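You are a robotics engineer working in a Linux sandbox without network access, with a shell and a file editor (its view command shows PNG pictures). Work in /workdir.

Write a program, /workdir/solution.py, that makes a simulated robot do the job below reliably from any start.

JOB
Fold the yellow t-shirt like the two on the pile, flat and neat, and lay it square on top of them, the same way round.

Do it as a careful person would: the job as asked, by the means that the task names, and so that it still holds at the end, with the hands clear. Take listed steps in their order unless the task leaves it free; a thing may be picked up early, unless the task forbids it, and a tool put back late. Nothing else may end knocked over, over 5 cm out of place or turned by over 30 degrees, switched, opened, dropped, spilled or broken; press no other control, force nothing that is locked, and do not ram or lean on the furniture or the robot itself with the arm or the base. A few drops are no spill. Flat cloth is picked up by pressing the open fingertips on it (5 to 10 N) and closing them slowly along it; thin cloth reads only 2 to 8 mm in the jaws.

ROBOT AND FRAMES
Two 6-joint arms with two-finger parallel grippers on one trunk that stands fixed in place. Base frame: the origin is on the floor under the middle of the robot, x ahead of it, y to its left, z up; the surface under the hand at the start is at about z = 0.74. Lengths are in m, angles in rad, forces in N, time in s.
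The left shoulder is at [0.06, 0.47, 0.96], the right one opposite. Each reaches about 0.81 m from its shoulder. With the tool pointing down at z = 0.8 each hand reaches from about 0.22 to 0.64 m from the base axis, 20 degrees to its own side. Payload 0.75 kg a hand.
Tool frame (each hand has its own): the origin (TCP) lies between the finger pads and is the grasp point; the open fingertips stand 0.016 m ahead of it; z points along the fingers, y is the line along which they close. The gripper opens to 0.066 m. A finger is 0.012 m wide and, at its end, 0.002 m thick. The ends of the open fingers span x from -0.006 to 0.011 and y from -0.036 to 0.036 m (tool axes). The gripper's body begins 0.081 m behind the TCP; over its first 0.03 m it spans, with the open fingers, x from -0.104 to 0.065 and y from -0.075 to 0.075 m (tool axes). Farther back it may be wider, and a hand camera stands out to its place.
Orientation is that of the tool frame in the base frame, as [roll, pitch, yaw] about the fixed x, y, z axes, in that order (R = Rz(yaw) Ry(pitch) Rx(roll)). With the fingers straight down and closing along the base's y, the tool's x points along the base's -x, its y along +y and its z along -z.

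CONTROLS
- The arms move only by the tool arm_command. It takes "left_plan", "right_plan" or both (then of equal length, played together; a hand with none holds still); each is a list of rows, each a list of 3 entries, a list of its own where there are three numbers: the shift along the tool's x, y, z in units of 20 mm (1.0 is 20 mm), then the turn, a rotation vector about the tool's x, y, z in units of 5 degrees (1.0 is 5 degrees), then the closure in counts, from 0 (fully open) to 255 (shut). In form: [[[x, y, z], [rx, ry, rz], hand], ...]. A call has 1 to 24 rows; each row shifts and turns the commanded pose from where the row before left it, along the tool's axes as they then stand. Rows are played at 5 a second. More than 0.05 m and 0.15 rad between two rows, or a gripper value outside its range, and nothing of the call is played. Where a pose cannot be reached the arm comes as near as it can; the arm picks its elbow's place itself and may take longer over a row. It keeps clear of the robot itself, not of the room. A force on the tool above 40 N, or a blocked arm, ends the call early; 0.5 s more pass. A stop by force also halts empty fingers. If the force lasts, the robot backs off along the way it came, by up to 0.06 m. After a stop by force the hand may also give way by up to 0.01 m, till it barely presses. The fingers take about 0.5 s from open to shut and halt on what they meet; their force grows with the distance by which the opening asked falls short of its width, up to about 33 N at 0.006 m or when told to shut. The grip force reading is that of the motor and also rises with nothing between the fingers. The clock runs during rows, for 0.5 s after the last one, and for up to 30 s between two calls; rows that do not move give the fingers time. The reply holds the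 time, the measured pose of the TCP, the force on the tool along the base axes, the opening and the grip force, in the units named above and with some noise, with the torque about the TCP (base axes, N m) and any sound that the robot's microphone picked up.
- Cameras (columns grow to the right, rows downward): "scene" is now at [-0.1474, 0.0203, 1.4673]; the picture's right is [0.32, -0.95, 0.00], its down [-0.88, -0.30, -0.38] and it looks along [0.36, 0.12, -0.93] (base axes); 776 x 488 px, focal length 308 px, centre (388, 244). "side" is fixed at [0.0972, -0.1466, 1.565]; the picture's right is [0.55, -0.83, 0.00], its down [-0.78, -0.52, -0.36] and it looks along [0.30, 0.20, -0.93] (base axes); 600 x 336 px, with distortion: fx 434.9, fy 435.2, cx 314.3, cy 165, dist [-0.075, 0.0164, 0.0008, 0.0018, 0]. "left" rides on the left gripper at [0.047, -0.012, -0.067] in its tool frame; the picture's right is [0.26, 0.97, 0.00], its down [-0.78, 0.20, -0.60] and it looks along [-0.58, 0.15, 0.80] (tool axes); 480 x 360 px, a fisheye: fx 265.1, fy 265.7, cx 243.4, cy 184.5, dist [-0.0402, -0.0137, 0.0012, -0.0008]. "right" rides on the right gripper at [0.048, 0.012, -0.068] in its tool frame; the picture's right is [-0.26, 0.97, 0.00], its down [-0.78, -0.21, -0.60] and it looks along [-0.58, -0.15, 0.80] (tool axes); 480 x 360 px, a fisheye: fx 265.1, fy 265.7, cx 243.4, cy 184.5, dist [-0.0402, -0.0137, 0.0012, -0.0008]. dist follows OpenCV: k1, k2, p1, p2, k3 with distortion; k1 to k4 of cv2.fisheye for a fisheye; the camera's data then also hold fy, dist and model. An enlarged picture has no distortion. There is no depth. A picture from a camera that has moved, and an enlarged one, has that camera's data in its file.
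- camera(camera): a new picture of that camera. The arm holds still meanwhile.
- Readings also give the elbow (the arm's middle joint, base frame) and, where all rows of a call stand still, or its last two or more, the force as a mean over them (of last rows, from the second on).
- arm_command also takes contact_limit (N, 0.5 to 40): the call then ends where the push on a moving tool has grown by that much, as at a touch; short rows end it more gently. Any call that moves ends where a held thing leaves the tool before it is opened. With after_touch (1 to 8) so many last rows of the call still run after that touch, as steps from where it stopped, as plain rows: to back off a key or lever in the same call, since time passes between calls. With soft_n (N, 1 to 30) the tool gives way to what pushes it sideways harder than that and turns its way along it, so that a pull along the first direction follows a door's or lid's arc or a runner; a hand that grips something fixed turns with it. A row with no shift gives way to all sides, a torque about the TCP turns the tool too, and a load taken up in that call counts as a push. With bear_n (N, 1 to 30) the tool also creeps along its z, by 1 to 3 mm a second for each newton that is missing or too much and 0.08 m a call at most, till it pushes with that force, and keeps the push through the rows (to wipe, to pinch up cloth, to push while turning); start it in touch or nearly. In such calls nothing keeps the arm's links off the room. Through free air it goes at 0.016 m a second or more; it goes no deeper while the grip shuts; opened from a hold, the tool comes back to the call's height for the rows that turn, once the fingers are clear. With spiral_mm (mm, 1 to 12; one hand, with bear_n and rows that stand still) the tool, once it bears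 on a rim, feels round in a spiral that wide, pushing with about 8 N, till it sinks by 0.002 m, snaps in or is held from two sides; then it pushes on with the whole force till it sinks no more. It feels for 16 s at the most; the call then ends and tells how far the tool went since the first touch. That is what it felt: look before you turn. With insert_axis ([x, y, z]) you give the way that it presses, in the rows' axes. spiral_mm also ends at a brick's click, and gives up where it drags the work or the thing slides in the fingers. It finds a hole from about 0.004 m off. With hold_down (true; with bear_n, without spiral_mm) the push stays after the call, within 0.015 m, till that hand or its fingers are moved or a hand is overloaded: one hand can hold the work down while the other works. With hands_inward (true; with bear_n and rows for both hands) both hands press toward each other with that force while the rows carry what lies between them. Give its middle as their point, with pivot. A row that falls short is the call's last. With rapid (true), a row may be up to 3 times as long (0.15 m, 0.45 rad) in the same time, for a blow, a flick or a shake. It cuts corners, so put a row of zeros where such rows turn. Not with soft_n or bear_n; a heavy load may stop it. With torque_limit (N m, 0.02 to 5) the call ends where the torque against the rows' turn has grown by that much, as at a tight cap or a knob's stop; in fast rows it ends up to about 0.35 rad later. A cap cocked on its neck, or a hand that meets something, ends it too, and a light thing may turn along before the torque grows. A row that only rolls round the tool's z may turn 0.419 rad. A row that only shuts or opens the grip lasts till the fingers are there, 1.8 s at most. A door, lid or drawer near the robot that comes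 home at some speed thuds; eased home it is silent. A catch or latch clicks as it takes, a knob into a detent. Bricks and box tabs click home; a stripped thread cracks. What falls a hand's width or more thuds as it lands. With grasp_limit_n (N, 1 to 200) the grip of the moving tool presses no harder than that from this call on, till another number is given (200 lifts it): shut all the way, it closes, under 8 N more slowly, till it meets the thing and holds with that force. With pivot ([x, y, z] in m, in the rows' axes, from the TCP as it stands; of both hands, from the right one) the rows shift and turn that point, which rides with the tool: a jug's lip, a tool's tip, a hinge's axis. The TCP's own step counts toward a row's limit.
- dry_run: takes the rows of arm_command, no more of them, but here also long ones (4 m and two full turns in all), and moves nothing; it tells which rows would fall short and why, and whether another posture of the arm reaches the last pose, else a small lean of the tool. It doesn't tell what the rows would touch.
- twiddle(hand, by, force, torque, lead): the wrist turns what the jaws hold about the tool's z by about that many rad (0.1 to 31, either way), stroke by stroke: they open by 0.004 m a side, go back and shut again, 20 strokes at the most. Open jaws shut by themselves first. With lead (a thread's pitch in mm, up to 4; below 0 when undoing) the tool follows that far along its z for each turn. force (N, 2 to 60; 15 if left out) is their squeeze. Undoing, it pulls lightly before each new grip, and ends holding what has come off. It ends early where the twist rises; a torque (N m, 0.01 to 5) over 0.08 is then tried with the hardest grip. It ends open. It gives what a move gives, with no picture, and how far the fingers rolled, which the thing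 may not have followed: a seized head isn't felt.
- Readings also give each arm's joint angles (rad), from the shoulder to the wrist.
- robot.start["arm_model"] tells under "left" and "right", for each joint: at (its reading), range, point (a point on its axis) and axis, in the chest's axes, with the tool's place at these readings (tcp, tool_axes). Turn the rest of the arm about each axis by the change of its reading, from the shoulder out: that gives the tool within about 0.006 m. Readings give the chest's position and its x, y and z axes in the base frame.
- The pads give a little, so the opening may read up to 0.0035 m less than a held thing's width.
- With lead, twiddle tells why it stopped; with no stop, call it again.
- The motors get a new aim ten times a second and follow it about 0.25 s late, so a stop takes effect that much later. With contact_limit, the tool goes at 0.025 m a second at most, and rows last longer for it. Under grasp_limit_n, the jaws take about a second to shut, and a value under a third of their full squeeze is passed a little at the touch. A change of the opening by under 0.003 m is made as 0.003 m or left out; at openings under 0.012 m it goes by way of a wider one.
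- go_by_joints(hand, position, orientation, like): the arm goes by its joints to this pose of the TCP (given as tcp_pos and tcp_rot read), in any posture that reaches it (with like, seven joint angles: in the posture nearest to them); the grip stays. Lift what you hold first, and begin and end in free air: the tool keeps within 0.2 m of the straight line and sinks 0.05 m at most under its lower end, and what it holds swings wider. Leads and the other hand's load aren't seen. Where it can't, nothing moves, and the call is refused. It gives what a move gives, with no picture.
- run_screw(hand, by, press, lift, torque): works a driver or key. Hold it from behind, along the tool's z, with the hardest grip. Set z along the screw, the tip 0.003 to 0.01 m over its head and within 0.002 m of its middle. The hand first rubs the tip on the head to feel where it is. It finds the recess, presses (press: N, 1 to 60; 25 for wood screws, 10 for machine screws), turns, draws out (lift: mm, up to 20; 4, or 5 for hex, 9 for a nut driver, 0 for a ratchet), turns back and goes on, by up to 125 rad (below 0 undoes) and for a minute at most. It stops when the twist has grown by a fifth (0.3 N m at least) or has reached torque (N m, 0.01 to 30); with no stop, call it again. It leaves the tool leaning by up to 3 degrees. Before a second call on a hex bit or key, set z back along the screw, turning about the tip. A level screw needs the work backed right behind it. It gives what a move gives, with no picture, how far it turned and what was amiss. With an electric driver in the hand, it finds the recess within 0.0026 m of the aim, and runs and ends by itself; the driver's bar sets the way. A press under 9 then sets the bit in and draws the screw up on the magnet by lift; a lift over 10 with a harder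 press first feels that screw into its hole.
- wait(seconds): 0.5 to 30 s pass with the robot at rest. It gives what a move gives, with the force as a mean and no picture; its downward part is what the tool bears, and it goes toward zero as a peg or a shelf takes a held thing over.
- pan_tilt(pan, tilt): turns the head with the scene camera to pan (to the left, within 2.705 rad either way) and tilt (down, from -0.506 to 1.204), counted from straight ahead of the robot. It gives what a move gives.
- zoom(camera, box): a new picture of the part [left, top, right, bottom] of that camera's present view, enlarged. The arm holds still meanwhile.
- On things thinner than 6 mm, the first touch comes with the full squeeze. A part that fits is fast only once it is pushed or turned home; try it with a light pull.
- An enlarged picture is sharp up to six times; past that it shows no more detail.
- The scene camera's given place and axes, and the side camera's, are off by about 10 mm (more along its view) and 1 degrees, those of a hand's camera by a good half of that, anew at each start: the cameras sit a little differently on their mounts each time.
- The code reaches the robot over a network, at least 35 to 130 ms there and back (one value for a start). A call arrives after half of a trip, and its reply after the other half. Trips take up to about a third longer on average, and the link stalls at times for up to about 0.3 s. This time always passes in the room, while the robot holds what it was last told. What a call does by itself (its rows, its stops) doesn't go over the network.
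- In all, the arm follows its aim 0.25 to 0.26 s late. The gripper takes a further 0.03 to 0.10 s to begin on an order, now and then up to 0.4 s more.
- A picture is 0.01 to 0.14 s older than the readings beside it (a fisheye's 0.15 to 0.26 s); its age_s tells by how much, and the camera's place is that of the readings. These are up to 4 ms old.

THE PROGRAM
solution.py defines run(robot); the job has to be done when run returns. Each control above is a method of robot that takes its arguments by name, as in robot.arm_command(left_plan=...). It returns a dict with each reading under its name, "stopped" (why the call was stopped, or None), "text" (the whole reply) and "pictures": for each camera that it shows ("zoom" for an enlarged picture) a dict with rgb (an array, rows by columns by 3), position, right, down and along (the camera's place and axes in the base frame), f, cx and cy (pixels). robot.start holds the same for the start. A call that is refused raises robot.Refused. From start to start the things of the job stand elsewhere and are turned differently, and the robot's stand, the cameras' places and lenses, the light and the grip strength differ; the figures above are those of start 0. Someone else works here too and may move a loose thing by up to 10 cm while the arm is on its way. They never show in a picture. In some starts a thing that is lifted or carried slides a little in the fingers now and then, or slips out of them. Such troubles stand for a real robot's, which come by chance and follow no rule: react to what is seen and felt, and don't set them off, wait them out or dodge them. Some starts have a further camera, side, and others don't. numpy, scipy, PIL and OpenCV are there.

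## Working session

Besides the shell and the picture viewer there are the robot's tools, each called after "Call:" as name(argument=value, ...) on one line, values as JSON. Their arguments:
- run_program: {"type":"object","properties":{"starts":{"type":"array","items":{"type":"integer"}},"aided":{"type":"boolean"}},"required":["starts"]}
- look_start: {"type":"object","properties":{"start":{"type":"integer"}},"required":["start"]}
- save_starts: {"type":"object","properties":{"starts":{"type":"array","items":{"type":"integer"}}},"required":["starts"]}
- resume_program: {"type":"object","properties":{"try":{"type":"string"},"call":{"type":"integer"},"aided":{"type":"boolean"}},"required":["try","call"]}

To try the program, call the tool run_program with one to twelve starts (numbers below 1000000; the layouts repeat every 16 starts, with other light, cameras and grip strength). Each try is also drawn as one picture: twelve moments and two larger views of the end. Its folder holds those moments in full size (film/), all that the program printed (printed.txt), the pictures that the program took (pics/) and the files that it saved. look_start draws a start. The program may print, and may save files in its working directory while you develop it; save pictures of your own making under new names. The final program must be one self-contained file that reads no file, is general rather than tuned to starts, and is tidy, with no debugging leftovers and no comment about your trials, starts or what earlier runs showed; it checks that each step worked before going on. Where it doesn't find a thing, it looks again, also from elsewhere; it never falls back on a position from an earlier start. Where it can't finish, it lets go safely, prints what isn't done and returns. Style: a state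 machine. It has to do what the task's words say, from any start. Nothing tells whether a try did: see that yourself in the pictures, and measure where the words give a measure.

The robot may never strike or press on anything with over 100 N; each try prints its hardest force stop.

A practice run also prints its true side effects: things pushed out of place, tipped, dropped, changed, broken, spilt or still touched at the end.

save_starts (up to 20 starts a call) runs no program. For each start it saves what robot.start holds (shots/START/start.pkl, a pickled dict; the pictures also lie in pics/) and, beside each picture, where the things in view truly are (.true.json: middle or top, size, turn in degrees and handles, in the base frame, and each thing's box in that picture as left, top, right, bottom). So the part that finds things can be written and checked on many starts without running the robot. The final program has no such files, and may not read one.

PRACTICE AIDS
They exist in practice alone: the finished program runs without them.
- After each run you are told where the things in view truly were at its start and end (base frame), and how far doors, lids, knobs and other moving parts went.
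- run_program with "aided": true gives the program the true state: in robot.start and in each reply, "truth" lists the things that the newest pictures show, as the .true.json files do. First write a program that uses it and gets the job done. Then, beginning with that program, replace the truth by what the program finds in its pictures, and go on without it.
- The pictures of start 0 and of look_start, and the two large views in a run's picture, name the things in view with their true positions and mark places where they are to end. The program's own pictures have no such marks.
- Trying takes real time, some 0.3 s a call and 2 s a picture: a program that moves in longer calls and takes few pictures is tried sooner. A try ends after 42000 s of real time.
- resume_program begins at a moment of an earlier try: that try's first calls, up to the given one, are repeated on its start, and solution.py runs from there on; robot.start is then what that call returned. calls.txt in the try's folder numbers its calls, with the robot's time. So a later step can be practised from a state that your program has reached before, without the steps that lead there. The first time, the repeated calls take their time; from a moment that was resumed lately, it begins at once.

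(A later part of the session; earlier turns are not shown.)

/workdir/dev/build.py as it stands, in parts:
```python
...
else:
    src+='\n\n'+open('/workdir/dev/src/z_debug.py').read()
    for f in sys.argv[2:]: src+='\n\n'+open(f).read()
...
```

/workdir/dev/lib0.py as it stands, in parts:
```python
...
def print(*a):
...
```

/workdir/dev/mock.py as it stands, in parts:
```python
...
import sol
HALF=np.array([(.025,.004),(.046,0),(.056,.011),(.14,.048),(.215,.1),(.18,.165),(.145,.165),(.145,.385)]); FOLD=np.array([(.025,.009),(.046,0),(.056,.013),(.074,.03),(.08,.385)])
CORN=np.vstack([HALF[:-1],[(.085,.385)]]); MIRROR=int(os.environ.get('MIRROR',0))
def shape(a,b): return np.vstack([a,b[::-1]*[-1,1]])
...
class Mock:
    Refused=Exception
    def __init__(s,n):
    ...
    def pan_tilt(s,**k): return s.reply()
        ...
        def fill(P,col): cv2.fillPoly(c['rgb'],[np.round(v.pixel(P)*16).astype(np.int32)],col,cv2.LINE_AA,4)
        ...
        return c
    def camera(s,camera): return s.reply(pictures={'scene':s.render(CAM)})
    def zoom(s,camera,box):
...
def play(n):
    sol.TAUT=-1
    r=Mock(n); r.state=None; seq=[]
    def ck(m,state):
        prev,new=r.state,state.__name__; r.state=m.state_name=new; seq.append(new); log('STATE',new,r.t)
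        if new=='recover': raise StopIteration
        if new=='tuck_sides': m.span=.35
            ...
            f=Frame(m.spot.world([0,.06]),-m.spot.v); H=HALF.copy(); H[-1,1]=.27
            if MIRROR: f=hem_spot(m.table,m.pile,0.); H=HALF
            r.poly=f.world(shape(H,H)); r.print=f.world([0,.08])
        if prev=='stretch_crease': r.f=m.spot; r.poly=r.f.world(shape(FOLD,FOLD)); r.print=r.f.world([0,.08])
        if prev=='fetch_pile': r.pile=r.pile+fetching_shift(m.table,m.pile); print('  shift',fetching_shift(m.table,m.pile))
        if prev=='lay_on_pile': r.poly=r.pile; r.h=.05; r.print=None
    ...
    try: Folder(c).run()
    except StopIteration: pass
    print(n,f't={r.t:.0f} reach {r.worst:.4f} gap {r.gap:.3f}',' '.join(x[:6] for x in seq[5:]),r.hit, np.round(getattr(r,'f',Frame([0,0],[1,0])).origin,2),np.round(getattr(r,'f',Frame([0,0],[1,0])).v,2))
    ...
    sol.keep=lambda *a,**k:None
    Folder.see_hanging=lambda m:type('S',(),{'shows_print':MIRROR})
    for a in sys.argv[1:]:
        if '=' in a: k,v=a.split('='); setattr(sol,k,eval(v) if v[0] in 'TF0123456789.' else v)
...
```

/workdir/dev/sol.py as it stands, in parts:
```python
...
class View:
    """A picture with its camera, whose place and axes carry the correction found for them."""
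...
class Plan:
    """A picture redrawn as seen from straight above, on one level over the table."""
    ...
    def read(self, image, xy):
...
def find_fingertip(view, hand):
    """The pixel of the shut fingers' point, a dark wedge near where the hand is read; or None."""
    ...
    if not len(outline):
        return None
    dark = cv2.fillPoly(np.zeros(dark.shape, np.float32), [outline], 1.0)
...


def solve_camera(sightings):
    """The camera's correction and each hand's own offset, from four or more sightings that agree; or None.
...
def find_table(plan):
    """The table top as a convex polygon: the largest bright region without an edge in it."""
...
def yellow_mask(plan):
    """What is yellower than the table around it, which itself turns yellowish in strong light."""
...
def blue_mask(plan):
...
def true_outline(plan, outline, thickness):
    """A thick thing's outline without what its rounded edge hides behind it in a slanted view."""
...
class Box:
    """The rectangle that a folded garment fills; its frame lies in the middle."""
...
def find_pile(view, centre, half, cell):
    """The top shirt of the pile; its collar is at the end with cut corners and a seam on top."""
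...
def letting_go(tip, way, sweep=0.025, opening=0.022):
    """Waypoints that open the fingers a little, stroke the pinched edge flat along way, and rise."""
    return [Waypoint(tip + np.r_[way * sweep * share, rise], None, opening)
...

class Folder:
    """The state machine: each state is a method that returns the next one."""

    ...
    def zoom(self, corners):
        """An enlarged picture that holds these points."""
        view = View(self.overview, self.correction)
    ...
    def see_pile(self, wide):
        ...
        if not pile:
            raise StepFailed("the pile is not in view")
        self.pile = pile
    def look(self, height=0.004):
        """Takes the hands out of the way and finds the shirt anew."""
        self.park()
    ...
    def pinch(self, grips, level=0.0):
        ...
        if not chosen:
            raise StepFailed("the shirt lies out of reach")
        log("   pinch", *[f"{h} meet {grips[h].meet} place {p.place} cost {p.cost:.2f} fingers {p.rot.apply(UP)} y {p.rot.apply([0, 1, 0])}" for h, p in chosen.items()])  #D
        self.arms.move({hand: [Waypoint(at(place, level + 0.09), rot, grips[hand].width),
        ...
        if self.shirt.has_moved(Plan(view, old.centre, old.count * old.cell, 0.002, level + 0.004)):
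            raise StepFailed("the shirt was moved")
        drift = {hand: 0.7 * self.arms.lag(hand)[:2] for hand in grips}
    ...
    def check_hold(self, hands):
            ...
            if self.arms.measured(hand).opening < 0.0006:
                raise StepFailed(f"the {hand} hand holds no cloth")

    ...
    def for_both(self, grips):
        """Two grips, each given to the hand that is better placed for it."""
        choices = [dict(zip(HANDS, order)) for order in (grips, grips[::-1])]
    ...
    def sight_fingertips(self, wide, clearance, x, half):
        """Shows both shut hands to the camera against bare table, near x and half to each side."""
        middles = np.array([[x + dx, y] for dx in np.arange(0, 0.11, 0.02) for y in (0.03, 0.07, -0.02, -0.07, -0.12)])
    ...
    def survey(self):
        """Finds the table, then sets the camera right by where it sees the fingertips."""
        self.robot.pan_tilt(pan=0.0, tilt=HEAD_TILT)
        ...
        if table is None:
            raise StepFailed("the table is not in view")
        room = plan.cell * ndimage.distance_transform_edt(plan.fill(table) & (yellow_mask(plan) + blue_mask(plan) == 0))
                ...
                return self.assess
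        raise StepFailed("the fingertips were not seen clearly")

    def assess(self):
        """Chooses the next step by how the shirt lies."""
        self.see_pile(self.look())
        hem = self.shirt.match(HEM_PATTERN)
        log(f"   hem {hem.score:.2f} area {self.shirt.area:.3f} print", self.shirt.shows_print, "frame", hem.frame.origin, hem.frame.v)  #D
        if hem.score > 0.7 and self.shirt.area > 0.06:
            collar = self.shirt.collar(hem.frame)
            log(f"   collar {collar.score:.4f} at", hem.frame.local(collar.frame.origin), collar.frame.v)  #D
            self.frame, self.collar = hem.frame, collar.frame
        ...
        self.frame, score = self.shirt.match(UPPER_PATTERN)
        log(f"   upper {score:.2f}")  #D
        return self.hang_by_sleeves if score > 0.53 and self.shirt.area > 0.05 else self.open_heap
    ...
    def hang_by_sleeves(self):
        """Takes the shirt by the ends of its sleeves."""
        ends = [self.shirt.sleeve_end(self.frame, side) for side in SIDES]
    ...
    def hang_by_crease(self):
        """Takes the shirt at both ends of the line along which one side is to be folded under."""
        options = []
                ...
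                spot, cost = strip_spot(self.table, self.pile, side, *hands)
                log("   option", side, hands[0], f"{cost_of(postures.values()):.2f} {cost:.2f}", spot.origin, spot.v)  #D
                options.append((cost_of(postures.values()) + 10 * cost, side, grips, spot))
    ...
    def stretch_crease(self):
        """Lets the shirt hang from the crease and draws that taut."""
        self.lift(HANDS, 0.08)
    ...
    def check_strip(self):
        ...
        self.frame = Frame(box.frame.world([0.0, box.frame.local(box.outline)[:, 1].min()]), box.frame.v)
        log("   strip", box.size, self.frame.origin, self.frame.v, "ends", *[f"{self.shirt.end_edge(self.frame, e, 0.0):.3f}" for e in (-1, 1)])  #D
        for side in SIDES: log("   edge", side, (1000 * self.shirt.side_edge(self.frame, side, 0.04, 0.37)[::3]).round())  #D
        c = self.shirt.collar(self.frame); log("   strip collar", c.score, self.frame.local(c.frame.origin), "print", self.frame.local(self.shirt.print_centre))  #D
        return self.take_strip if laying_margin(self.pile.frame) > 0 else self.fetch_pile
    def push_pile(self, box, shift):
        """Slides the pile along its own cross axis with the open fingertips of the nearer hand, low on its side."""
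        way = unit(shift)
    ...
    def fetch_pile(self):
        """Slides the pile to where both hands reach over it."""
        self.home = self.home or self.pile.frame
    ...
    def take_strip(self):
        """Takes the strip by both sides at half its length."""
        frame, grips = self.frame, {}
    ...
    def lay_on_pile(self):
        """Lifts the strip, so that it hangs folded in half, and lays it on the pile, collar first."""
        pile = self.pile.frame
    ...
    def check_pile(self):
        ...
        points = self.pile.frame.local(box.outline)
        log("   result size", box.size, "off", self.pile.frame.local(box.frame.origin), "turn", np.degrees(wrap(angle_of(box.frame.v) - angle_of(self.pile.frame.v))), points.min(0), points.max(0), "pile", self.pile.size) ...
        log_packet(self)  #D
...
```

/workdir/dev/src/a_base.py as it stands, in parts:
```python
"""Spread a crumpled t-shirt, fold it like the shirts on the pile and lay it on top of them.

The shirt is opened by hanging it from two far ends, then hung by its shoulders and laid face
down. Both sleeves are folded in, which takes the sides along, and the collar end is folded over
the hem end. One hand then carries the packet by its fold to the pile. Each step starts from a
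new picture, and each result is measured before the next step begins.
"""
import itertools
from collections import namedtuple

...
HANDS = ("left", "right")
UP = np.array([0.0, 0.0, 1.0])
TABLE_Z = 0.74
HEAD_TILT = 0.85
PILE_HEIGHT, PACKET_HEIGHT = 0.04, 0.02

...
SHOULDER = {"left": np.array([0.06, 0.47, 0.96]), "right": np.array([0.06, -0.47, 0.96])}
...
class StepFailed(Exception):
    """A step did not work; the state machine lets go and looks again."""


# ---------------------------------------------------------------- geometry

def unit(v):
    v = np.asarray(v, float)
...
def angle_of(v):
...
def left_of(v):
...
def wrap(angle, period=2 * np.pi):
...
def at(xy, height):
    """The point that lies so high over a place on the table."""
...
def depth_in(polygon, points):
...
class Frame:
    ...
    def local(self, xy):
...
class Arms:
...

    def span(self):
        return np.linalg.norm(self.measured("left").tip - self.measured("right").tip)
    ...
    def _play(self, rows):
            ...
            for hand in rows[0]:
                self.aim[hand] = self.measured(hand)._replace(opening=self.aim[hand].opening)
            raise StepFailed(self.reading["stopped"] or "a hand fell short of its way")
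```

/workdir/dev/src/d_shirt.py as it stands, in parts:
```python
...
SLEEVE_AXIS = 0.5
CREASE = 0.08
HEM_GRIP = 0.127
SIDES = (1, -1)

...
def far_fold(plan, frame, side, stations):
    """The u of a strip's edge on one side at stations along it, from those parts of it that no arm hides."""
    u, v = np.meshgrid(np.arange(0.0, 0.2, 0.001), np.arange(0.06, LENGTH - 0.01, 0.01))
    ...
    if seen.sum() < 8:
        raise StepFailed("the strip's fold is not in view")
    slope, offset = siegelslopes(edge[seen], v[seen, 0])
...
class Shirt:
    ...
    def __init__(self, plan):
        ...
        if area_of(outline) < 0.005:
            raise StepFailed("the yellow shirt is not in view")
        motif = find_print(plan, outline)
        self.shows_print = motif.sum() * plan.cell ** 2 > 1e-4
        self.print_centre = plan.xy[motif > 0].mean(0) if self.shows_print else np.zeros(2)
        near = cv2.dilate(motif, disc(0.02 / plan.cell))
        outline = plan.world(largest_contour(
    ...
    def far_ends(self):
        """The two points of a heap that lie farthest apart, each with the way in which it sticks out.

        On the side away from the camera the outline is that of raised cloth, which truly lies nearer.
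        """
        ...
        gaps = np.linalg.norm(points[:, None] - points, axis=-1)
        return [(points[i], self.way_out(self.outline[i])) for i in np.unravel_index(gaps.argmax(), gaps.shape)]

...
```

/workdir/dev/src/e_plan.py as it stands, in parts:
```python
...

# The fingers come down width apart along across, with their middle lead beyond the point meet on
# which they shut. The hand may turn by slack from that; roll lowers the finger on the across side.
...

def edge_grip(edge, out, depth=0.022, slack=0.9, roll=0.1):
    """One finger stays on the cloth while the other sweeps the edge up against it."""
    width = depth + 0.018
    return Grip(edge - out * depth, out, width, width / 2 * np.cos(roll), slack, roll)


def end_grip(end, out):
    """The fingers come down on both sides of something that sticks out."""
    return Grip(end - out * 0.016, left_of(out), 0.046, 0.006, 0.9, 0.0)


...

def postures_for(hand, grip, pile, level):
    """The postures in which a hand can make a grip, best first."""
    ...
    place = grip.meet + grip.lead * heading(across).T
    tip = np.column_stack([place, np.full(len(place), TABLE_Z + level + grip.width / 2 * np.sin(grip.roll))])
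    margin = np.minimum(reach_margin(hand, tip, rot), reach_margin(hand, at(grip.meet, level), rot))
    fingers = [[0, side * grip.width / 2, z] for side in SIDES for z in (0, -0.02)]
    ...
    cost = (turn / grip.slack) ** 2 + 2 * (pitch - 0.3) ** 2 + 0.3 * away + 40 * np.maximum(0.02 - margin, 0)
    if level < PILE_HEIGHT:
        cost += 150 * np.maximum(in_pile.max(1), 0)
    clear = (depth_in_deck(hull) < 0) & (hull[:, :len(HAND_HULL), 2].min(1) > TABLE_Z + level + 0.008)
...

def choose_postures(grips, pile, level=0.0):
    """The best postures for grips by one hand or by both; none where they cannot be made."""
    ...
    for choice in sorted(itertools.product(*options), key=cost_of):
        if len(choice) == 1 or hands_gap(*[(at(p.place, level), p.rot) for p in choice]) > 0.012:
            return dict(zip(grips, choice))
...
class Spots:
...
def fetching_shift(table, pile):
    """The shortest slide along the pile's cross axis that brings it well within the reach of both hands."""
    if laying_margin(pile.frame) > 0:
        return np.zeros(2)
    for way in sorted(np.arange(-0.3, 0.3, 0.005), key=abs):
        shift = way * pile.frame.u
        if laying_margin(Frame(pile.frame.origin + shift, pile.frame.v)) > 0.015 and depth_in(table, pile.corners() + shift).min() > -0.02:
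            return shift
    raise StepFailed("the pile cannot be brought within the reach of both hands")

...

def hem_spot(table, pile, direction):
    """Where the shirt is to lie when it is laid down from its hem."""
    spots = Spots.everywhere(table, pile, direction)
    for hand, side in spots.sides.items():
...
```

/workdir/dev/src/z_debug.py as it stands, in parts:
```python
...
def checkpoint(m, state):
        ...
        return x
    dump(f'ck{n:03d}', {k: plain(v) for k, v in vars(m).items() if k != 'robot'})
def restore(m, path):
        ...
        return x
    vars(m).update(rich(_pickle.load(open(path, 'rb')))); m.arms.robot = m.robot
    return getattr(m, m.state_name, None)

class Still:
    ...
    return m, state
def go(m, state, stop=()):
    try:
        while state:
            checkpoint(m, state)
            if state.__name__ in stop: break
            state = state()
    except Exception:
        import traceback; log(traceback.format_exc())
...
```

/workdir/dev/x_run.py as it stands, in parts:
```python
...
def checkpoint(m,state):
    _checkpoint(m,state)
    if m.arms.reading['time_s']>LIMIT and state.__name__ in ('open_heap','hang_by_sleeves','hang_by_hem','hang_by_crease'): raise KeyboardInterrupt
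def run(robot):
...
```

```bash
cd /workdir; cp -r dev/src dev/src_020; python3 - <<'E'
import re
def sub(f,a,b,n=1):
    s=open(f).read(); assert s.count(a)>=1,(f,a); open(f,'w').write(s.replace(a,b) if n==0 else s.replace(a,b,n))
A='dev/src/a_base.py'; D='dev/src/d_shirt.py'; E='dev/src/e_plan.py'
s=open(A).read(); s='''"""Spread a crumpled t-shirt, fold it like the shirts on the pile and lay it on top of them.

The shirt is hung from two far ends till it falls open, and laid face up. Both hands then take it
along one of its two long creases and lay it down in a zigzag, which tucks both sides and sleeves
under. This strip is lifted by its middle, so that it hangs folded in half, and laid on the pile.
A pile that not both hands can reach is slid nearer first, and back at the end. Each step starts
from a new picture, and each result is measured before the next step begins.
"""
'''+s[s.index('import itertools'):]; open(A,'w').write(s)
sub(A,'''    """A step did not work; the state machine lets go and looks again."""
''','''    """A step did not work; the state machine lets go and looks again."""


class NotFound(StepFailed):
    """Something is not in view; the state machine looks again from another pose of the head."""
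''')
sub(A,"HEAD_TILT = 0.85\n","")
sub(A,'''    def span(self):''','''    def height(self, hand):
        return self.measured(hand).tip[2] - TABLE_Z

    def holds(self, hand):
        return self.aim[hand].opening < 0.001 and 0.0006 < self.measured(hand).opening

    def span(self):''')
sub(A,'''                self.aim[hand] = self.measured(hand)._replace(opening=self.aim[hand].opening)
''','''                reached = self.measured(hand)
                self.aim[hand] = reached if reached.opening > 0.009 else reached._replace(opening=self.aim[hand].opening)
''')
sub(D,'''CREASE = 0.08
HEM_GRIP = 0.127
''','''CREASE, HALF_LENGTH = 0.075, 0.197
HEM_GRIP = 0.127
''')
sub(D,'''    """The u of a strip's edge on one side at stations along it, from those parts of it that no arm hides."""''','''    """The u of a strip's edge on one side at stations along it, from the parts that no arm hides; or None."""''')
sub(D,'''        raise StepFailed("the strip's fold is not in view")''','''        return None''')
sub(D,'raise StepFailed("the yellow shirt is not in view")','raise NotFound("the yellow shirt is not in view")')
sub(D,'''        self.print_centre = plan.xy[motif > 0].mean(0) if self.shows_print else np.zeros(2)
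''','''        self.print_centre = plan.xy[motif > 0].mean(0) if self.shows_print else np.zeros(2)  #D
''')
sub(D,'''        """The two points of a heap that lie farthest apart, each with the way in which it sticks out.

        On the side''','''        """The two points of a heap that lie farthest apart, the nearer first, each with the way it sticks out.

        On the side''')
sub(D,'''        return [(points[i], self.way_out(self.outline[i])) for i in np.unravel_index(gaps.argmax(), gaps.shape)]''','''        ends = sorted(np.unravel_index(gaps.argmax(), gaps.shape), key=lambda i: points[i, 0])
        return [(points[i], self.way_out(self.outline[i])) for i in ends]''')
sub(E,'''# The fingers come down width''','''# The hands' way as (v, height) when they lay the shirt open: its body goes down away from the robot,
# then they draw back, which turns the collar out from under it.
LAY_OPEN = [(-0.3, 0.31), (-0.23, 0.25), (0.05, 0.125), (0.03, 0.085), (-0.035, 0.02)]
# Their way as (u, height) when they hold a crease: out to the other crease, and back over what is laid.
TUCK = [(0.06, 0.33), (0.055, 0.285), (-0.092, 0.148), (-0.062, 0.108), (0.0, 0.05), (0.03, 0.032), (0.048, 0.02)]
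TUCK_TURN = 4                                   # the first waypoint after the other crease has formed
# Their way as (v, height) over the pile's middle when they hold the strip by its fold.
STACK = [(-0.115, 0.225), (-0.115, 0.175), (-0.088, 0.148), (0.042, 0.05), (0.072, 0.028)]
CREASE_SPAN, CREASE_MIDDLE = 0.325, 0.208       # distance and middle (v) of the two grips on a crease
CREASE_SLACK, FOLD_SLACK = 0.5, 0.3

# The fingers come down width''')
sub(E,'''def edge_grip(edge, out, depth=0.022, slack=0.9, roll=0.1):
    """One finger stays on the cloth while the other sweeps the edge up against it."""
    width = depth + 0.018
    return Grip(edge - out * depth, out, width, width / 2 * np.cos(roll), slack, roll)


def end_grip(end, out):
    """The fingers come down on both sides of something that sticks out."""
    return Grip(end - out * 0.016, left_of(out), 0.046, 0.006, 0.9, 0.0)
''','''def edge_grip(edge, out, depth):
    """One finger stays on the cloth while the other sweeps the edge up against it."""
    width = depth + 0.018
    return Grip(edge - out * depth, out, width, width / 2, 0.9, 0.1)


def end_grip(end, out, depth):
    """The fingers come down on both sides of something that sticks out."""
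    return Grip(end - out * depth, left_of(out), 0.03 + depth, 0.006, 0.9, 0.0)
''')
s=open(E).read()
s=s.replace("def postures_for(hand, grip, pile, level):","def postures_for(hand, grip, pile):").replace("TABLE_Z + level + ","TABLE_Z + ").replace("at(grip.meet, level)","at(grip.meet, 0.0)")
s=s.replace('''    if level < PILE_HEIGHT:
        cost += 150''','''    cost += 150''').replace("def choose_postures(grips, pile, level=0.0):","def choose_postures(grips, pile):").replace("postures_for(hand, grip, pile, level)","postures_for(hand, grip, pile)").replace("at(p.place, level)","at(p.place, 0.0)")
s=s.replace('''    if laying_margin(pile.frame) > 0:
        return np.zeros(2)
    for way in sorted(np.arange(-0.3, 0.3, 0.005), key=abs):
        shift = way * pile.frame.u
        if laying_margin(Frame(pile.frame.origin + shift, pile.frame.v)) > 0.015 and depth_in(table, pile.corners() + shift).min() > -0.02:
            return shift
''','''    if laying_margin(pile.frame) > 0.004:
        return np.zeros(2)
    for enough, way in itertools.product((0.03, 0.01), sorted(np.arange(-0.3, 0.3, 0.005), key=abs)):
        shift = way * pile.frame.u
        on_table = depth_in(table, pile.corners() + shift).min() > -0.02
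        if on_table and laying_margin(Frame(pile.frame.origin + shift, pile.frame.v)) > enough:
            return shift
''')
s=s.replace('''def hem_spot(table, pile, direction):
    """Where the shirt is to lie when it is laid down from its hem."""
    spots = Spots.everywhere(table, pile, direction)''','''def hem_spot(table, pile):
    """Where the shirt is to lie, its collar away from the robot, when it is laid down from its hem."""
    spots = Spots.everywhere(table, pile, np.pi)''')
open(E,'w').write(s)
E
cat > dev/src/f_machine.py <<'E'
# ---------------------------------------------------------------- the job

PARKED = {"left": Waypoint(at([0.24, 0.5], 0.27), tool_rotation(-0.7, 0.3)),
          "right": Waypoint(at([0.24, -0.5], 0.27), tool_rotation(0.7, 0.3))}
HEAD_POSES = ((0.0, 0.85), (0.0, 1.0), (-0.25, 0.9), (0.25, 0.9))
PRESS = 0.011                                   # how far under the table a pinching hand aims
SLEEVE_SPAN = 0.39
HELD_WIDTHS = np.array([0.118, 0.125])          # from each hand on one crease to the other crease
MOST_FAILURES, MOST_OPENINGS, MOST_TUCKS, MOST_PUSHES = 8, 8, 3, 3


def letting_go(tip, way, sweep=0.025, opening=0.022):
    """Waypoints that open the fingers a little, stroke the pinched edge flat along way, and rise."""
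    return [Waypoint(tip + np.r_[way * sweep * share, rise], None, opening)
            for share, rise in ((0.15, 0.0), (0.45, 0.0), (0.8, 0.0), (1.0, 0.01), (1.0, 0.04), (1.0, 0.08))]


class Folder:
    """The state machine: each state is a method that returns the next one."""

    def __init__(self, robot):
        self.robot = robot
        self.arms = Arms(robot)
        self.head_poses = itertools.cycle(HEAD_POSES)
        self.overview = self.correction = self.table = None
        self.pile = self.home = None            # the pile, and where it stood before it was slid
        self.shirt = self.frame = self.collar = None
        self.spot = self.span = self.side = self.rots = None    # how the hands lay what they hold
        self.crease_sides = SIDES
        self.lookout = self.assess              # the state that looks again after a failure
        self.failures = self.misses = self.openings = self.tucks = self.pushes = 0
        self.undone = "the shirt is not folded"

    # ------------------------------------------------------------ looking

    def zoom(self, corners):
        """An enlarged picture that holds these points."""
        view = View(self.overview, self.correction)
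        pixels = view.pixel(corners)
        limit = np.array(view.rgb.shape[1::-1]) - 1
        box = np.r_[np.clip(pixels.min(0), 0, limit - 20), np.clip(pixels.max(0), 20, limit)]
        picture = self.robot.zoom(camera="scene", box=[int(edge) for edge in box])["pictures"]["zoom"]
        return View(picture, self.correction)

    def zoom_on(self, centre, half, height=0.0):
        return self.zoom([at(centre + half * np.array([i, j]), height) for i in (-1, 1) for j in (-1, 1)])

    def zoom_on_table(self):
        return self.zoom([at([x, y], 0.0) for x, y in ((0.35, 0.66), (0.35, -0.66), (0.12, 0.0), (1.0, 0.0))])

    def park(self, hands=HANDS, opening=0.032):
        routes = {}
        for hand in hands:
            tip = self.arms.aim[hand].tip
            routes[hand] = [Waypoint(at(tip, max(tip[2] - TABLE_Z, 0.1))), PARKED[hand]._replace(opening=opening)]
        self.arms.move(routes)

    def pile_in(self, wide):
        rough = find_pile(wide, [0.5, 0.0], 0.65, 0.003)
        return rough and find_pile(self.zoom_on(rough.frame.origin, 0.16, 0.03), rough.frame.origin, 0.17, 0.00125)

    def see_pile(self, wide):
        pile = self.pile_in(wide)
        if not pile:
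            raise NotFound("the pile is not in view")
        self.pile = pile

    def look(self, height=0.004):
        """Takes the hands out of the way and finds the shirt anew."""
        self.park()
        wide = self.zoom_on_table()
        outline = Shirt(Plan(wide, [0.5, 0.0], 0.65, 0.004, height)).outline
        centre, half = (outline.min(0) + outline.max(0)) / 2, np.ptp(outline, axis=0).max() / 2 + 0.05
        self.shirt = Shirt(Plan(self.zoom_on(centre, half - 0.02, height), centre, half, 0.00125, height))
        show(self)  #D
        return wide

    def sight_fingertips(self, wide, clearance, x, half):
        """Shows both shut hands to the camera against bare table, near x and half to each side."""
        middles = np.array([[x + dx, y] for dx in np.arange(0, 0.11, 0.02) for y in (0.03, 0.07, -0.02, -0.07, -0.12)])
        tips = np.array([[at(middle + [0, side * half], 0.12) for side in SIDES] for middle in middles])
        bare = np.minimum(clearance(wide.place(wide.pixel(tips), 0.0)).min(1), 0.06)
        reach = np.min([best_margin(hand, tips[:, i, :2], 0.0) for i, hand in enumerate(HANDS)], 0)
        tips = tips[(bare + np.minimum(reach - 0.02, 0) * 10).argmax()]
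        self.arms.move({hand: [Waypoint(tip, tool_rotation(-side * 1.25, 0.6), 0.0)]
                        for hand, side, tip in zip(HANDS, SIDES, tips)})
        view = self.zoom_on(tips.mean(0)[:2], half + 0.1, 0.12)
        pixels = {hand: find_fingertip(view, self.arms.measured(hand)) for hand in HANDS}
        return [(hand, self.arms.measured(hand).tip, view.picture, pixel)
                for hand, pixel in pixels.items() if pixel is not None]

    # ------------------------------------------------------------ handling

    def for_both(self, grips):
        """Two grips, each given to the hand that is better placed for it."""
        choices = [dict(zip(HANDS, order)) for order in (grips, grips[::-1])]
        choices = [c for c in choices if (c["left"].meet - c["right"].meet)[1] > -0.03]
        rated = [(choose_postures(choice, self.pile), choice) for choice in choices]
        rated = [(cost_of(postures.values()), choice) for postures, choice in rated if postures]
        if not rated:
            raise StepFailed("the shirt lies out of reach")
        return min(rated, key=lambda item: item[0])[1]

    def pinch(self, grips):
        """Pinches up the cloth, after a last look that it still lies there."""
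        chosen = choose_postures(grips, self.pile)
        if not chosen:
            raise StepFailed("the shirt lies out of reach")
        log("   pinch", *[f"{h} meet {grips[h].meet} place {p.place} cost {p.cost:.2f} fingers {p.rot.apply(UP)} y {p.rot.apply([0, 1, 0])}" for h, p in chosen.items()])  #D
        self.arms.move({hand: [Waypoint(at(place, 0.09), rot, grips[hand].width), Waypoint(at(place, 0.045), rot)]
                        for hand, (_, place, rot) in chosen.items()})
        centre, half = self.shirt.plan.centre, self.shirt.plan.count * self.shirt.plan.cell
        if self.shirt.has_moved(Plan(self.zoom_on(centre, half), centre, half, 0.002, 0.004)):
            raise StepFailed("the shirt was moved")
        drift = {hand: 0.7 * self.arms.lag(hand)[:2] for hand in grips}
        self.arms.move({hand: [Waypoint(at(chosen[hand].place - drift[hand], grip.width / 2 * np.sin(grip.roll) + rise))
                               for rise in (0.016, 0.005, -0.002)] for hand, grip in grips.items()})
        for press in (PRESS, 0.7 * PRESS, 0.3 * PRESS):
            try:
                self.arms.move({hand: self.shutting(hand, grip.meet - drift[hand], grip.roll, press)
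                                for hand, grip in grips.items()})
                break
            except StepFailed:
                continue
        self.misses = 0 if all(map(self.arms.holds, grips)) else self.misses + 1
        self.check_hold()

    def shutting(self, hand, meet, roll, press):
        """Waypoints that press the fingertips down, shut them along the table toward meet, and rise."""
        start, _, opening = self.arms.aim[hand]
        low = self.arms.height(hand) - press
        sinking = opening / 2 * np.sin(roll) - 0.003
        return ([Waypoint(at(start, low))] * 3
                + [Waypoint(at(start[:2] + (meet - start[:2]) * share, low - sinking * share), None, opening * (1 - share))
                   for share in (0.2, 0.4, 0.6, 0.8, 1.0)]
                + [Waypoint(at(meet, 0.03))])

    def depth(self, usual):
        """How deep a grip reaches into the cloth: deeper after each miss."""
        return usual + 0.004 * min(self.misses, 3)

    def check_hold(self):
        for hand in HANDS:
            if not self.arms.holds(hand):
                raise StepFailed(f"the {hand} hand holds no cloth")

    def lift(self, height):
        self.arms.move({hand: [Waypoint(at(self.arms.aim[hand].tip, height))] for hand in HANDS})

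    def let_go(self, ways, **how):
        self.arms.move({hand: letting_go(self.arms.aim[hand].tip, way, **how) for hand, way in ways.items()})

    def carry(self, path, hands=HANDS):
        """The hands, their span apart across the spot's axis, go through (v, height) along it."""
        spot, routes = self.spot, {}
        for (hand, side), own in zip(sides_for(spot.v).items(), SIDES):
            rot = tool_rotation(angle_of(-side * spot.u) + own * 0.17, 0.35)
            routes[hand] = [Waypoint(at(spot.world([side * self.span / 2, v]), height), rot) for v, height in path]
        self.arms.move({hand: routes[hand] for hand in hands})

    def along_crease(self, path, speed=0.24):
        """The hands at the crease's ends go through (u, height), each given for both or for each of them."""
        routes = {}
        for i, (hand, end) in enumerate(zip(self.rots, (-1, 1))):
            v = CREASE_MIDDLE + end * self.span / 2
            own = [[np.broadcast_to(value, 2)[i] for value in point] for point in path]
            routes[hand] = [Waypoint(at(self.spot.world([self.side * u, v]), height), self.rots[hand]) for u, height in own]
        self.arms.move(routes, speed)
        self.check_hold()

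    def push_pile(self, shift):
        """Slides the pile along its own cross axis with the open fingertips of the nearer hand, low on its side."""
        middle, way = self.pile.frame.origin, unit(shift)
        face = middle - way * (self.pile.size[0] / 2 + 0.004)
        hand = min(HANDS, key=lambda hand: np.linalg.norm(middle - SHOULDER[hand][:2]))
        turn = wrap(angle_of(way) - azimuth(hand, face))
        halfway, pushing = (tool_rotation(azimuth(hand, face) + share * turn, 0.5) for share in (0.5, 1.0))
        start, end = face - 0.05 * way, face + shift
        self.pushes += 1
        self.arms.move({hand: [Waypoint(at(start, 0.2), halfway, 0.06), Waypoint(at(start, 0.11), pushing),
                               Waypoint(at(start, 0.02))]})
        self.arms.move({hand: [Waypoint(at(place, 0.007)) for place in (start + 0.01 * way, end, end)]}, 0.08)
        self.arms.move({hand: [Waypoint(at(end - 0.04 * way, 0.025)), Waypoint(at(end - 0.05 * way, 0.11)),
                               Waypoint(at(end - 0.05 * way, 0.2), halfway)]})
        self.pile.frame = Frame(middle + shift, self.pile.frame.v)

    # ------------------------------------------------------------ states: opening the shirt

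    def survey(self):
        """Finds the table, then sets the camera right by where it sees the fingertips."""
        pan, tilt = next(self.head_poses)
        self.robot.pan_tilt(pan=pan, tilt=tilt)
        self.park(opening=0.0)
        self.overview = self.robot.camera(camera="scene")["pictures"]["scene"]
        self.correction = np.zeros(6)
        wide = self.zoom_on_table()
        plan = Plan(wide, [0.5, 0.0], 0.65, 0.004, 0.0)
        table = find_table(plan)
        if table is None:
            raise NotFound("the table is not in view")
        room = plan.cell * ndimage.distance_transform_edt(plan.fill(table) & (yellow_mask(plan) + blue_mask(plan) == 0))
        sightings = []
        for x, half in ((0.52, 0.11), (0.36, 0.13), (0.45, 0.09), (0.3, 0.1)):
            sightings += self.sight_fingertips(wide, lambda xy: plan.read(room, xy), x, half)
            solution = solve_camera(sightings)
            if solution:
                self.correction, offsets = solution
                self.arms.shift_readings(offsets)
                corners = wide.pixel([at(corner, 0.0) for corner in table])
                self.table = View(wide.picture, self.correction).place(corners, 0.0)
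                return self.lookout
        raise NotFound("the fingertips were not seen clearly")

    def assess(self):
        """Chooses the next step by how the shirt lies."""
        self.see_pile(self.look())
        hem = self.shirt.match(HEM_PATTERN)
        log(f"   hem {hem.score:.2f} area {self.shirt.area:.3f} print", self.shirt.shows_print, "frame", hem.frame.origin, hem.frame.v)  #D
        hem_is_free = hem.score > 0.7 and self.shirt.area > 0.048
        if hem_is_free:
            collar = self.shirt.collar(hem.frame)
            log(f"   collar {collar.score:.4f} at", hem.frame.local(collar.frame.origin), collar.frame.v)  #D
            self.frame, self.collar, self.crease_sides = hem.frame, collar.frame, SIDES
            if collar.score > 0.005 and self.shirt.shows_print and self.shirt.area > 0.06:
                return self.hang_by_crease
        self.openings += 1
        if self.openings > MOST_OPENINGS:
            self.undone = "the shirt could not be spread flat, so it is not folded"
            return self.finish
        if hem_is_free and not self.shirt.shows_print:
            return self.hang_by_hem
        self.frame, score = self.shirt.match(UPPER_PATTERN)
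        log(f"   upper {score:.2f}")  #D
        return self.hang_by_sleeves if score > 0.53 and self.shirt.area > 0.05 else self.open_heap

    def open_heap(self):
        """Takes the shirt by its two far ends; of the nearer one, which is seen better, it takes less."""
        ends = zip(self.shirt.far_ends(), (0.01, 0.015))
        self.pinch(self.for_both([end_grip(end, out, self.depth(depth)) for (end, out), depth in ends]))
        return self.spread

    def hang_by_sleeves(self):
        """Takes the shirt by the ends of its sleeves."""
        ends = [self.shirt.sleeve_end(self.frame, side) for side in SIDES]
        self.pinch(self.for_both([edge_grip(end, self.shirt.way_out(end), self.depth(0.022)) for end in ends]))
        return self.spread

    def spread(self):
        """Draws the hands apart in the air till the shirt has fallen open or is taut."""
        self.spot = opening_spot(self.table, self.pile, SLEEVE_SPAN)
        log("   spot", self.spot.origin, self.spot.v)  #D
        self.span = np.clip(self.arms.span(), 0.24, SLEEVE_SPAN)
        self.lift(0.13)
        self.carry([(-0.25, 0.3), (-0.25, 0.34)])
        while self.span < SLEEVE_SPAN and self.arms.span() > self.span - 0.02:
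            self.span = min(self.span + 0.03, SLEEVE_SPAN)
            self.carry([(-0.25, 0.34)])
        keep(self.zoom_on(self.spot.world([0, -0.25]), 0.25, 0.25).rgb, "hang"); log("   span", self.arms.span(), self.span)  #D
        self.check_hold()
        if self.arms.span() < self.span - 0.02:
            self.span = self.arms.span() - 0.04
        return self.lay_open if self.span > SLEEVE_SPAN - 0.07 else self.recover

    def lay_open(self):
        """Lays the hanging shirt on its back, its collar away from the robot."""
        self.carry(LAY_OPEN)
        self.let_go({"left": self.spot.u, "right": -self.spot.u})
        return self.assess

    def hang_by_hem(self):
        """Hangs the shirt from the corners of its hem, so that its top unfolds, and lays it down again."""
        frame = self.frame
        self.pinch(self.for_both([edge_grip(frame.world([side * HEM_GRIP, LENGTH]), frame.v, self.depth(0.022))
                                  for side in SIDES]))
        self.spot, self.span = hem_spot(self.table, self.pile), self.arms.span() + 0.004
        log("   spot", self.spot.origin, self.spot.v, self.span)  #D
        self.lift(0.1)
        self.carry([(0.2, 0.3), (0.12, 0.42)])
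        keep(self.zoom_on(self.spot.world([0, 0.15]), 0.25, 0.25).rgb, "hang")  #D
        self.check_hold()
        self.carry([(-0.02, 0.41), (-0.02, 0.38), (0.035, 0.33), (LENGTH - 0.05, 0.04), (LENGTH - 0.02, 0.015)])
        self.let_go({hand: self.spot.v for hand in HANDS})
        return self.assess

    # ------------------------------------------------------------ states: folding the sides under

    def crease_grips(self, side, collar_hand, hem_hand):
        grips = {}
        for hand, frame, end, station, depth in ((collar_hand, self.collar, -1, 0.06, 0.028),
                                                 (hem_hand, self.frame, 1, LENGTH - 0.04, 0.018)):
            u = side * np.clip(self.shirt.side_edge(frame, side, station, station)[0] - 0.014, 0.055, CREASE)
            place = frame.world([u, self.shirt.end_edge(frame, end, u) - end * self.depth(depth)])
            grips[hand] = ridge_grip(place, -side * frame.u, 0.042, CREASE_SLACK)
        return grips

    def hang_by_crease(self):
        """Takes the shirt at both ends of the line along which one side is to be folded under."""
        options = []
        for side, hands in itertools.product(self.crease_sides, (HANDS, HANDS[::-1])):
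            grips = self.crease_grips(side, *hands)
            postures = choose_postures(grips, self.pile)
            if postures and (grips["left"].meet - grips["right"].meet)[1] > -0.1:
                spot, cost = strip_spot(self.table, self.pile, side, *hands)
                log("   option", side, hands[0], f"{cost_of(postures.values()):.2f} {cost:.2f}", spot.origin, spot.v)  #D
                if spot.v @ self.frame.v > 0:
                    options.append((cost_of(postures.values()) + 10 * cost, side, grips, spot))
        if not options:
            raise StepFailed("the shirt lies out of reach")
        _, self.side, grips, self.spot = min(options, key=lambda option: option[0])
        self.pinch(grips)
        turn = Rotation.from_rotvec(UP * wrap(angle_of(self.spot.v) - angle_of(self.frame.v)))
        self.rots = {hand: turn * self.arms.aim[hand].rot for hand in grips}
        return self.stretch_crease

    def stretch_crease(self):
        """Lets the shirt hang from the crease and draws that taut."""
        self.lookout, self.span = self.assess, CREASE_SPAN
        self.lift(0.08)
        self.along_crease([(0.04, 0.2), TUCK[0]])
        while self.arms.span() > self.span - 0.014 and self.span < LENGTH - 0.02:
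            self.span += 0.014
            self.along_crease(TUCK[:1])
        log("   span", self.arms.span(), "asked", self.span)  #D
        return self.tuck_sides

    def excess_widths(self):
        """By how much the strip is too wide at each of the hands that hold its crease."""
        centre = self.spot.world([0.0, LENGTH / 2])
        plan = Plan(self.zoom_on(centre, 0.22), centre, 0.26, 0.002, 0.006)
        tips = self.spot.local([self.arms.measured(hand).tip for hand in self.rots])
        fold = far_fold(plan, self.spot, -self.side, tips[:, 1])
        keep(plan.rgb, "held"); log("   held", tips[:, 0], fold, fold is None or self.side * (tips[:, 0] - fold))  #D
        return np.zeros(2) if fold is None else self.side * (tips[:, 0] - fold) - HELD_WIDTHS

    def tuck_sides(self):
        """Lays the far side down, the body over it and the held side under the body, till the width is right."""
        less = np.zeros(2)
        for tries_left in (2, 1, 0):
            self.along_crease([(u, height - less) for u, height in TUCK[1:TUCK_TURN]]
                              + [(u - less, height) for u, height in TUCK[TUCK_TURN:]], 0.18)
            excess = self.excess_widths()
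            if np.abs(excess).max() < WIDTH_TOLERANCE or not tries_left:
                break
            less = np.clip(less + 0.7 * excess, -0.025, 0.025)
            self.along_crease([(0.0, 0.17), TUCK[0], TUCK[0]])
        self.lookout, self.tucks = self.check_strip, self.tucks + 1
        self.let_go({hand: unit(end * self.spot.v + 1.5 * self.side * self.spot.u) for hand, end in zip(self.rots, (-1, 1))})
        return self.check_strip

    def check_strip(self):
        """Measures the strip; a crooked one is tucked anew."""
        self.see_pile(self.look(0.008))
        box = Box(self.shirt.outline, self.spot.v)
        self.frame = Frame(box.frame.world([0.0, box.frame.local(box.outline)[:, 1].min()]), box.frame.v)
        collar = self.shirt.collar(self.frame)
        edges = np.array([self.shirt.side_edge(self.frame, side, 0.06, LENGTH - 0.04) for side in SIDES])
        log("   strip", box.size, self.frame.origin, self.frame.v, "ends", *[f"{self.shirt.end_edge(self.frame, e, 0.0):.3f}" for e in (-1, 1)])  #D
        for edge in edges: log("   edge", (1000 * edge[::3]).round())  #D
        log("   strip collar", collar.score, self.frame.local(collar.frame.origin), "print", self.frame.local(self.shirt.print_centre))  #D
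        if box.size[1] < LENGTH - 0.05 or box.size[0] > 2 * HALF_WIDTH - 0.05 or not self.shirt.shows_print:
            self.lookout = self.assess
            return self.assess
        if (edges.max() > STRIP_LIMITS[1] or edges.min() < STRIP_LIMITS[0]) and self.tucks < MOST_TUCKS:
            self.collar, self.crease_sides = self.frame, (self.side,)
            return self.hang_by_crease
        return self.fetch_pile if fetching_shift(self.table, self.pile).any() else self.take_strip

    # ------------------------------------------------------------ states: stacking

    def fetch_pile(self):
        """Slides the pile to where both hands reach over it."""
        if self.pushes >= MOST_PUSHES:
            self.undone = "the pile could not be brought within reach, so the shirt is not on it"
            return self.finish
        self.home = self.home or self.pile.frame
        self.push_pile(fetching_shift(self.table, self.pile))
        return self.check_strip

    def take_strip(self):
        """Takes the strip by both sides at half its length."""
        frame, grips = self.frame, {}
        for hand, side in sides_for(frame.v).items():
            edge = self.shirt.side_edge(frame, side, HALF_LENGTH - 0.01, HALF_LENGTH + 0.01).mean()
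            place = frame.world([side * (edge - self.depth(SIDE_DEPTH)), HALF_LENGTH])
            grips[hand] = ridge_grip(place, frame.v, 0.05, FOLD_SLACK)
        self.pinch(grips)
        self.span = np.linalg.norm(grips["left"].meet - grips["right"].meet) + 0.012
        return self.lay_on_pile

    def lay_on_pile(self):
        """Lifts the strip, so that it hangs folded in half, and lays it on the pile, collar first."""
        self.lookout = self.assess
        self.lift(0.27)
        keep(self.zoom_on(self.frame.world([0, .2]), 0.14, 0.17).rgb, "packet")  #D
        seen = self.pile_in(self.zoom_on_table())
        if seen and np.abs(seen.size - self.pile.size).max() < 0.01 and seen.frame.v @ self.pile.frame.v > 0.8:
            log("   pile again", seen.frame.origin - self.pile.frame.origin)  #D
            if np.linalg.norm(seen.frame.origin - self.pile.frame.origin) > 0.015:
                self.pile = seen
        pile = self.pile.frame
        turn = Rotation.from_rotvec(UP * wrap(angle_of(pile.v) - angle_of(self.frame.v)))
        laying = {hand: [Waypoint(at(pile.world([side * self.span / 2, v]), PILE_HEIGHT + height), turn * self.arms.aim[hand].rot)
                         for v, height in STACK] for hand, side in sides_for(pile.v).items()}
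        self.arms.move({hand: route[:1] for hand, route in laying.items()})
        keep(self.zoom_on(pile.origin, 0.16, 0.15).rgb, "over")  #D
        self.check_hold()
        try:
            self.arms.move({hand: route[1:] for hand, route in laying.items()}, 0.15)
        except StepFailed:
            if min(map(self.arms.height, HANDS)) > PILE_HEIGHT + 0.07:
                raise
        keep(self.zoom_on(pile.origin, 0.15, 0.06).rgb, "laid")  #D
        self.lookout = self.check_pile
        self.let_go({hand: side * pile.u for hand, side in sides_for(pile.v).items()}, sweep=0.045, opening=0.03)
        return self.check_pile

    def check_pile(self):
        """Measures the folded shirt against the pile."""
        self.look(PILE_HEIGHT + PACKET_HEIGHT / 2)
        box = Box(true_outline(self.shirt.plan, self.shirt.outline, PACKET_HEIGHT), self.pile.frame.v)
        points = self.pile.frame.local(box.outline)
        log("   result size", box.size, "off", self.pile.frame.local(box.frame.origin), "turn", np.degrees(wrap(angle_of(box.frame.v) - angle_of(self.pile.frame.v))), points.min(0), points.max(0), "pile", self.pile.size)  #D
        log_packet(self)  #D
        self.undone = None
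        return self.finish

    def finish(self):
        """Slides the pile back to where it stood, and takes the hands away."""
        self.lookout = self.finish
        if self.home:
            frame, home, self.home = self.pile.frame, self.home, None
            self.push_pile(frame.u * frame.local(home.origin)[0])
            self.look(PILE_HEIGHT + PACKET_HEIGHT / 2)  #D
        self.park()
        return None

    # ------------------------------------------------------------ states: when a step has failed

    def recover(self):
        """Lays down slack what hangs from the hands, drawn out over the table, and lets go."""
        hanging = [hand for hand in HANDS if self.arms.holds(hand) and self.arms.height(hand) > 0.1]
        if hanging and self.pile:
            self.spot = opening_spot(self.table, self.pile, SLEEVE_SPAN)
            if len(hanging) == 2:
                self.span = self.arms.span() - 0.04
            else:
                self.park([hand for hand in HANDS if hand not in hanging])
                self.span = -0.15
                self.carry([(-0.1, 0.36)], hanging)
                self.span = SLEEVE_SPAN
            self.carry([(-0.27, 0.32), (-0.22, 0.2), (-0.06, 0.025)][-1 if len(hanging) == 1 else 0:], hanging)
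        return self.release

    def release(self):
        """Opens both hands where they are, and looks again unless too much has failed."""
        self.arms.move({hand: [Waypoint(None, None, 0.032), Waypoint(self.arms.aim[hand].tip + 0.03 * UP)] for hand in HANDS})
        if self.failures >= MOST_FAILURES:
            return self.finish
        return self.lookout if self.table is not None else self.survey

    def run(self):
        state = self.survey
        while state and self.failures < MOST_FAILURES + 3:
            try:
                checkpoint(self, state)  #D
                state = state()
            except (StepFailed, self.robot.Refused) as failure:
                log("   FAILED", failure)  #D
                print(f"{state.__name__} failed: {failure}")
                self.failures += 1
                if isinstance(failure, NotFound):
                    self.table = None
                state = self.release if state == self.recover else self.recover
        print(f"Not done: {self.undone}." if self.undone else "The shirt lies folded on the pile.")


def run(robot):
    Folder(robot).run()
E
cat > dev/x_par.py <<'E'
SIDE_DEPTH=.021; WIDTH_TOLERANCE=.014; STRIP_LIMITS=(.055,.095)
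E
python3 - <<'E'
f='/workdir/dev/src/z_debug.py'; s=open(f).read()
s=s.replace("dump(f'ck{n:03d}', {k: plain(v) for k, v in vars(m).items() if k != 'robot'})","dump(f'ck{n:03d}', {k: plain(v.__name__ if k == 'lookout' else v) for k, v in vars(m).items() if k not in ('robot', 'head_poses')})")
s=s.replace("m.arms.robot = m.robot\n","m.arms.robot = m.robot\n    if isinstance(getattr(m, 'lookout', 0), str): m.lookout = getattr(m, m.lookout)\n")
s=s.replace('''def go(m, state, stop=()):
    try:
        while state:
            checkpoint(m, state)
            if state.__name__ in stop: break
            state = state()
    except Exception:''','''def go(m, state, stop=(), limit=60):
    global checkpoint
    plain, t0 = checkpoint, m.arms.reading['time_s']
    def checkpoint(m, state):
        plain(m, state)
        if state.__name__ in stop or m.arms.reading['time_s'] > t0 + limit: raise KeyboardInterrupt
    m.first = state
    try: m.run()
    except KeyboardInterrupt: pass
    except Exception:''').replace("k not in ('robot', 'head_poses')","k not in ('robot', 'head_poses', 'first')")
open(f,'w').write(s)
f='/workdir/dev/src/f_machine.py'; s=open(f).read()
s=s.replace("        state = self.survey\n        while","        state = self.survey\n        state = getattr(self, 'first', state)  #D\n        while"); open(f,'w').write(s)
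f='/workdir/dev/mock.py'; s=open(f).read()
s=s.replace("Refused=Exception","class Refused(Exception): pass").replace("    sol.TAUT=-1\n","").replace("(.074,.03),(.08,.385)","(.07,.03),(.075,.385)").replace("raise StopIteration","raise KeyboardInterrupt").replace("except StopIteration","except KeyboardInterrupt")
s=s.replace("        if prev=='fetch_pile': r.pile=r.pile+fetching_shift(m.table,m.pile); print('  shift',fetching_shift(m.table,m.pile))","        if new=='fetch_pile': r.pile=r.pile+fetching_shift(m.table,m.pile); print('  shift',fetching_shift(m.table,m.pile))")
s=s.replace("    Folder.see_hanging=lambda m:type('S',(),{'shows_print':MIRROR})\n","    Folder.excess_widths=lambda m:np.zeros(2)\n")
s=s.replace("            if MIRROR: f=hem_spot(m.table,m.pile,0.); H=HALF\n            r.poly=f.world(shape(H,H)); r.print=f.world([0,.08])","            r.poly=f.world(shape(H,H)); r.print=None if MIRROR else f.world([0,.08])\n        if prev=='hang_by_hem': r.poly=m.spot.world(shape(HALF,HALF)); r.print=m.spot.world([0,.08])")
open(f,'w').write(s)
E
python3 dev/build.py lib dev/x_par.py; rm -f tmp/log.txt; nproc; (python3 dev/mock.py 0 1 2 3 4 5 6 7 & python3 dev/mock.py 8 9 10 11 12 13 14 15; wait) 2>&1 | grep -v "lies folded" | cut -c1-250
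```

```text
2
8 t=78 reach 0.0000 gap 0.011 assess hang_b stretc tuck_s check_ take_s lay_on check_ finish {} [0.65 0.11] [-1.  0.]
9 t=77 reach 0.0000 gap 0.010 assess hang_b stretc tuck_s check_ take_s lay_on check_ finish {('pile', 'open_heap', 'right'): np.float64(0.004)} [0.65 0.1 ] [-1.  0.]
open_heap failed: the shirt lies out of reach
10 t=12 reach 0.0482 gap 0.081  {} [0. 0.] [1. 0.]
  shift [0.014 0.063]
11 t=98 reach 0.0000 gap 0.010 assess hang_b stretc tuck_s check_ fetch_ check_ take_s lay_on check_ finish {('pile', 'finish', 'right'): np.float64(0.012)} [0.65 0.1 ] [-1.  0.]
  shift [-0.01   0.064]
12 t=99 reach 0.0003 gap 0.008 assess hang_b stretc tuck_s check_ fetch_ check_ take_s lay_on check_ finish {('pile', 'finish', 'right'): np.float64(0.012)} [0.65 0.1 ] [-1.  0.]
13 t=76 reach 0.0000 gap 0.011 assess hang_b stretc tuck_s check_ take_s lay_on check_ finish {} [0.65 0.1 ] [-1.  0.]
14 t=77 reach 0.0001 gap 0.002 assess hang_b stretc tuck_s check_ take_s lay_on check_ finish {('pile', 'open_heap', 'right'): np.float64(0.013)} [0.65 0.1 ] [-1.  0.]
15 t=76 reach 0.0001 gap 0.009 assess hang_b stretc tuck_s check_ take_s lay_on check_ finish {('pile', 'open_heap', 'right'): np.float64(0.004)} [0.65 0.12] [-1.  0.]
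0 t=76 reach 0.0002 gap 0.010 assess hang_b stretc tuck_s check_ take_s lay_on check_ finish {} [0.65 0.1 ] [-1.  0.]
  shift [-0.031  0.111]
1 t=100 reach 0.0000 gap 0.011 assess hang_b stretc tuck_s check_ fetch_ check_ take_s lay_on check_ finish {('pile', 'finish', 'right'): np.float64(0.011)} [0.65 0.06] [-1.  0.]
2 t=80 reach 0.0001 gap 0.010 assess hang_b stretc tuck_s check_ take_s lay_on check_ finish {} [0.67 0.13] [-1.  0.]
3 t=76 reach 0.0001 gap 0.010 assess hang_b stretc tuck_s check_ take_s lay_on check_ finish {} [0.65 0.1 ] [-1.  0.]
4 t=76 reach 0.0000 gap 0.011 assess hang_b stretc tuck_s check_ take_s lay_on check_ finish {('pile', 'open_heap', 'right'): np.float64(0.004)} [0.65 0.1 ] [-1.  0.]
  shift [0.001 0.055]
5 t=98 reach 0.0000 gap 0.010 assess hang_b stretc tuck_s check_ fetch_ check_ take_s lay_on check_ finish {('pile', 'finish', 'right'): np.float64(0.011)} [0.65 0.1 ] [-1.  0.]
6 t=77 reach 0.0000 gap 0.012 assess hang_b stretc tuck_s check_ take_s lay_on check_ finish {} [0.65 0.1 ] [-1.  0.]
  shift [0.021 0.269]
7 t=105 reach 0.0001 gap 0.011 assess hang_b stretc tuck_s check_ fetch_ check_ take_s lay_on check_ finish {('pile', 'finish', 'right'): np.float64(0.008)} [0.65 0.07] [-1.  0.]
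```

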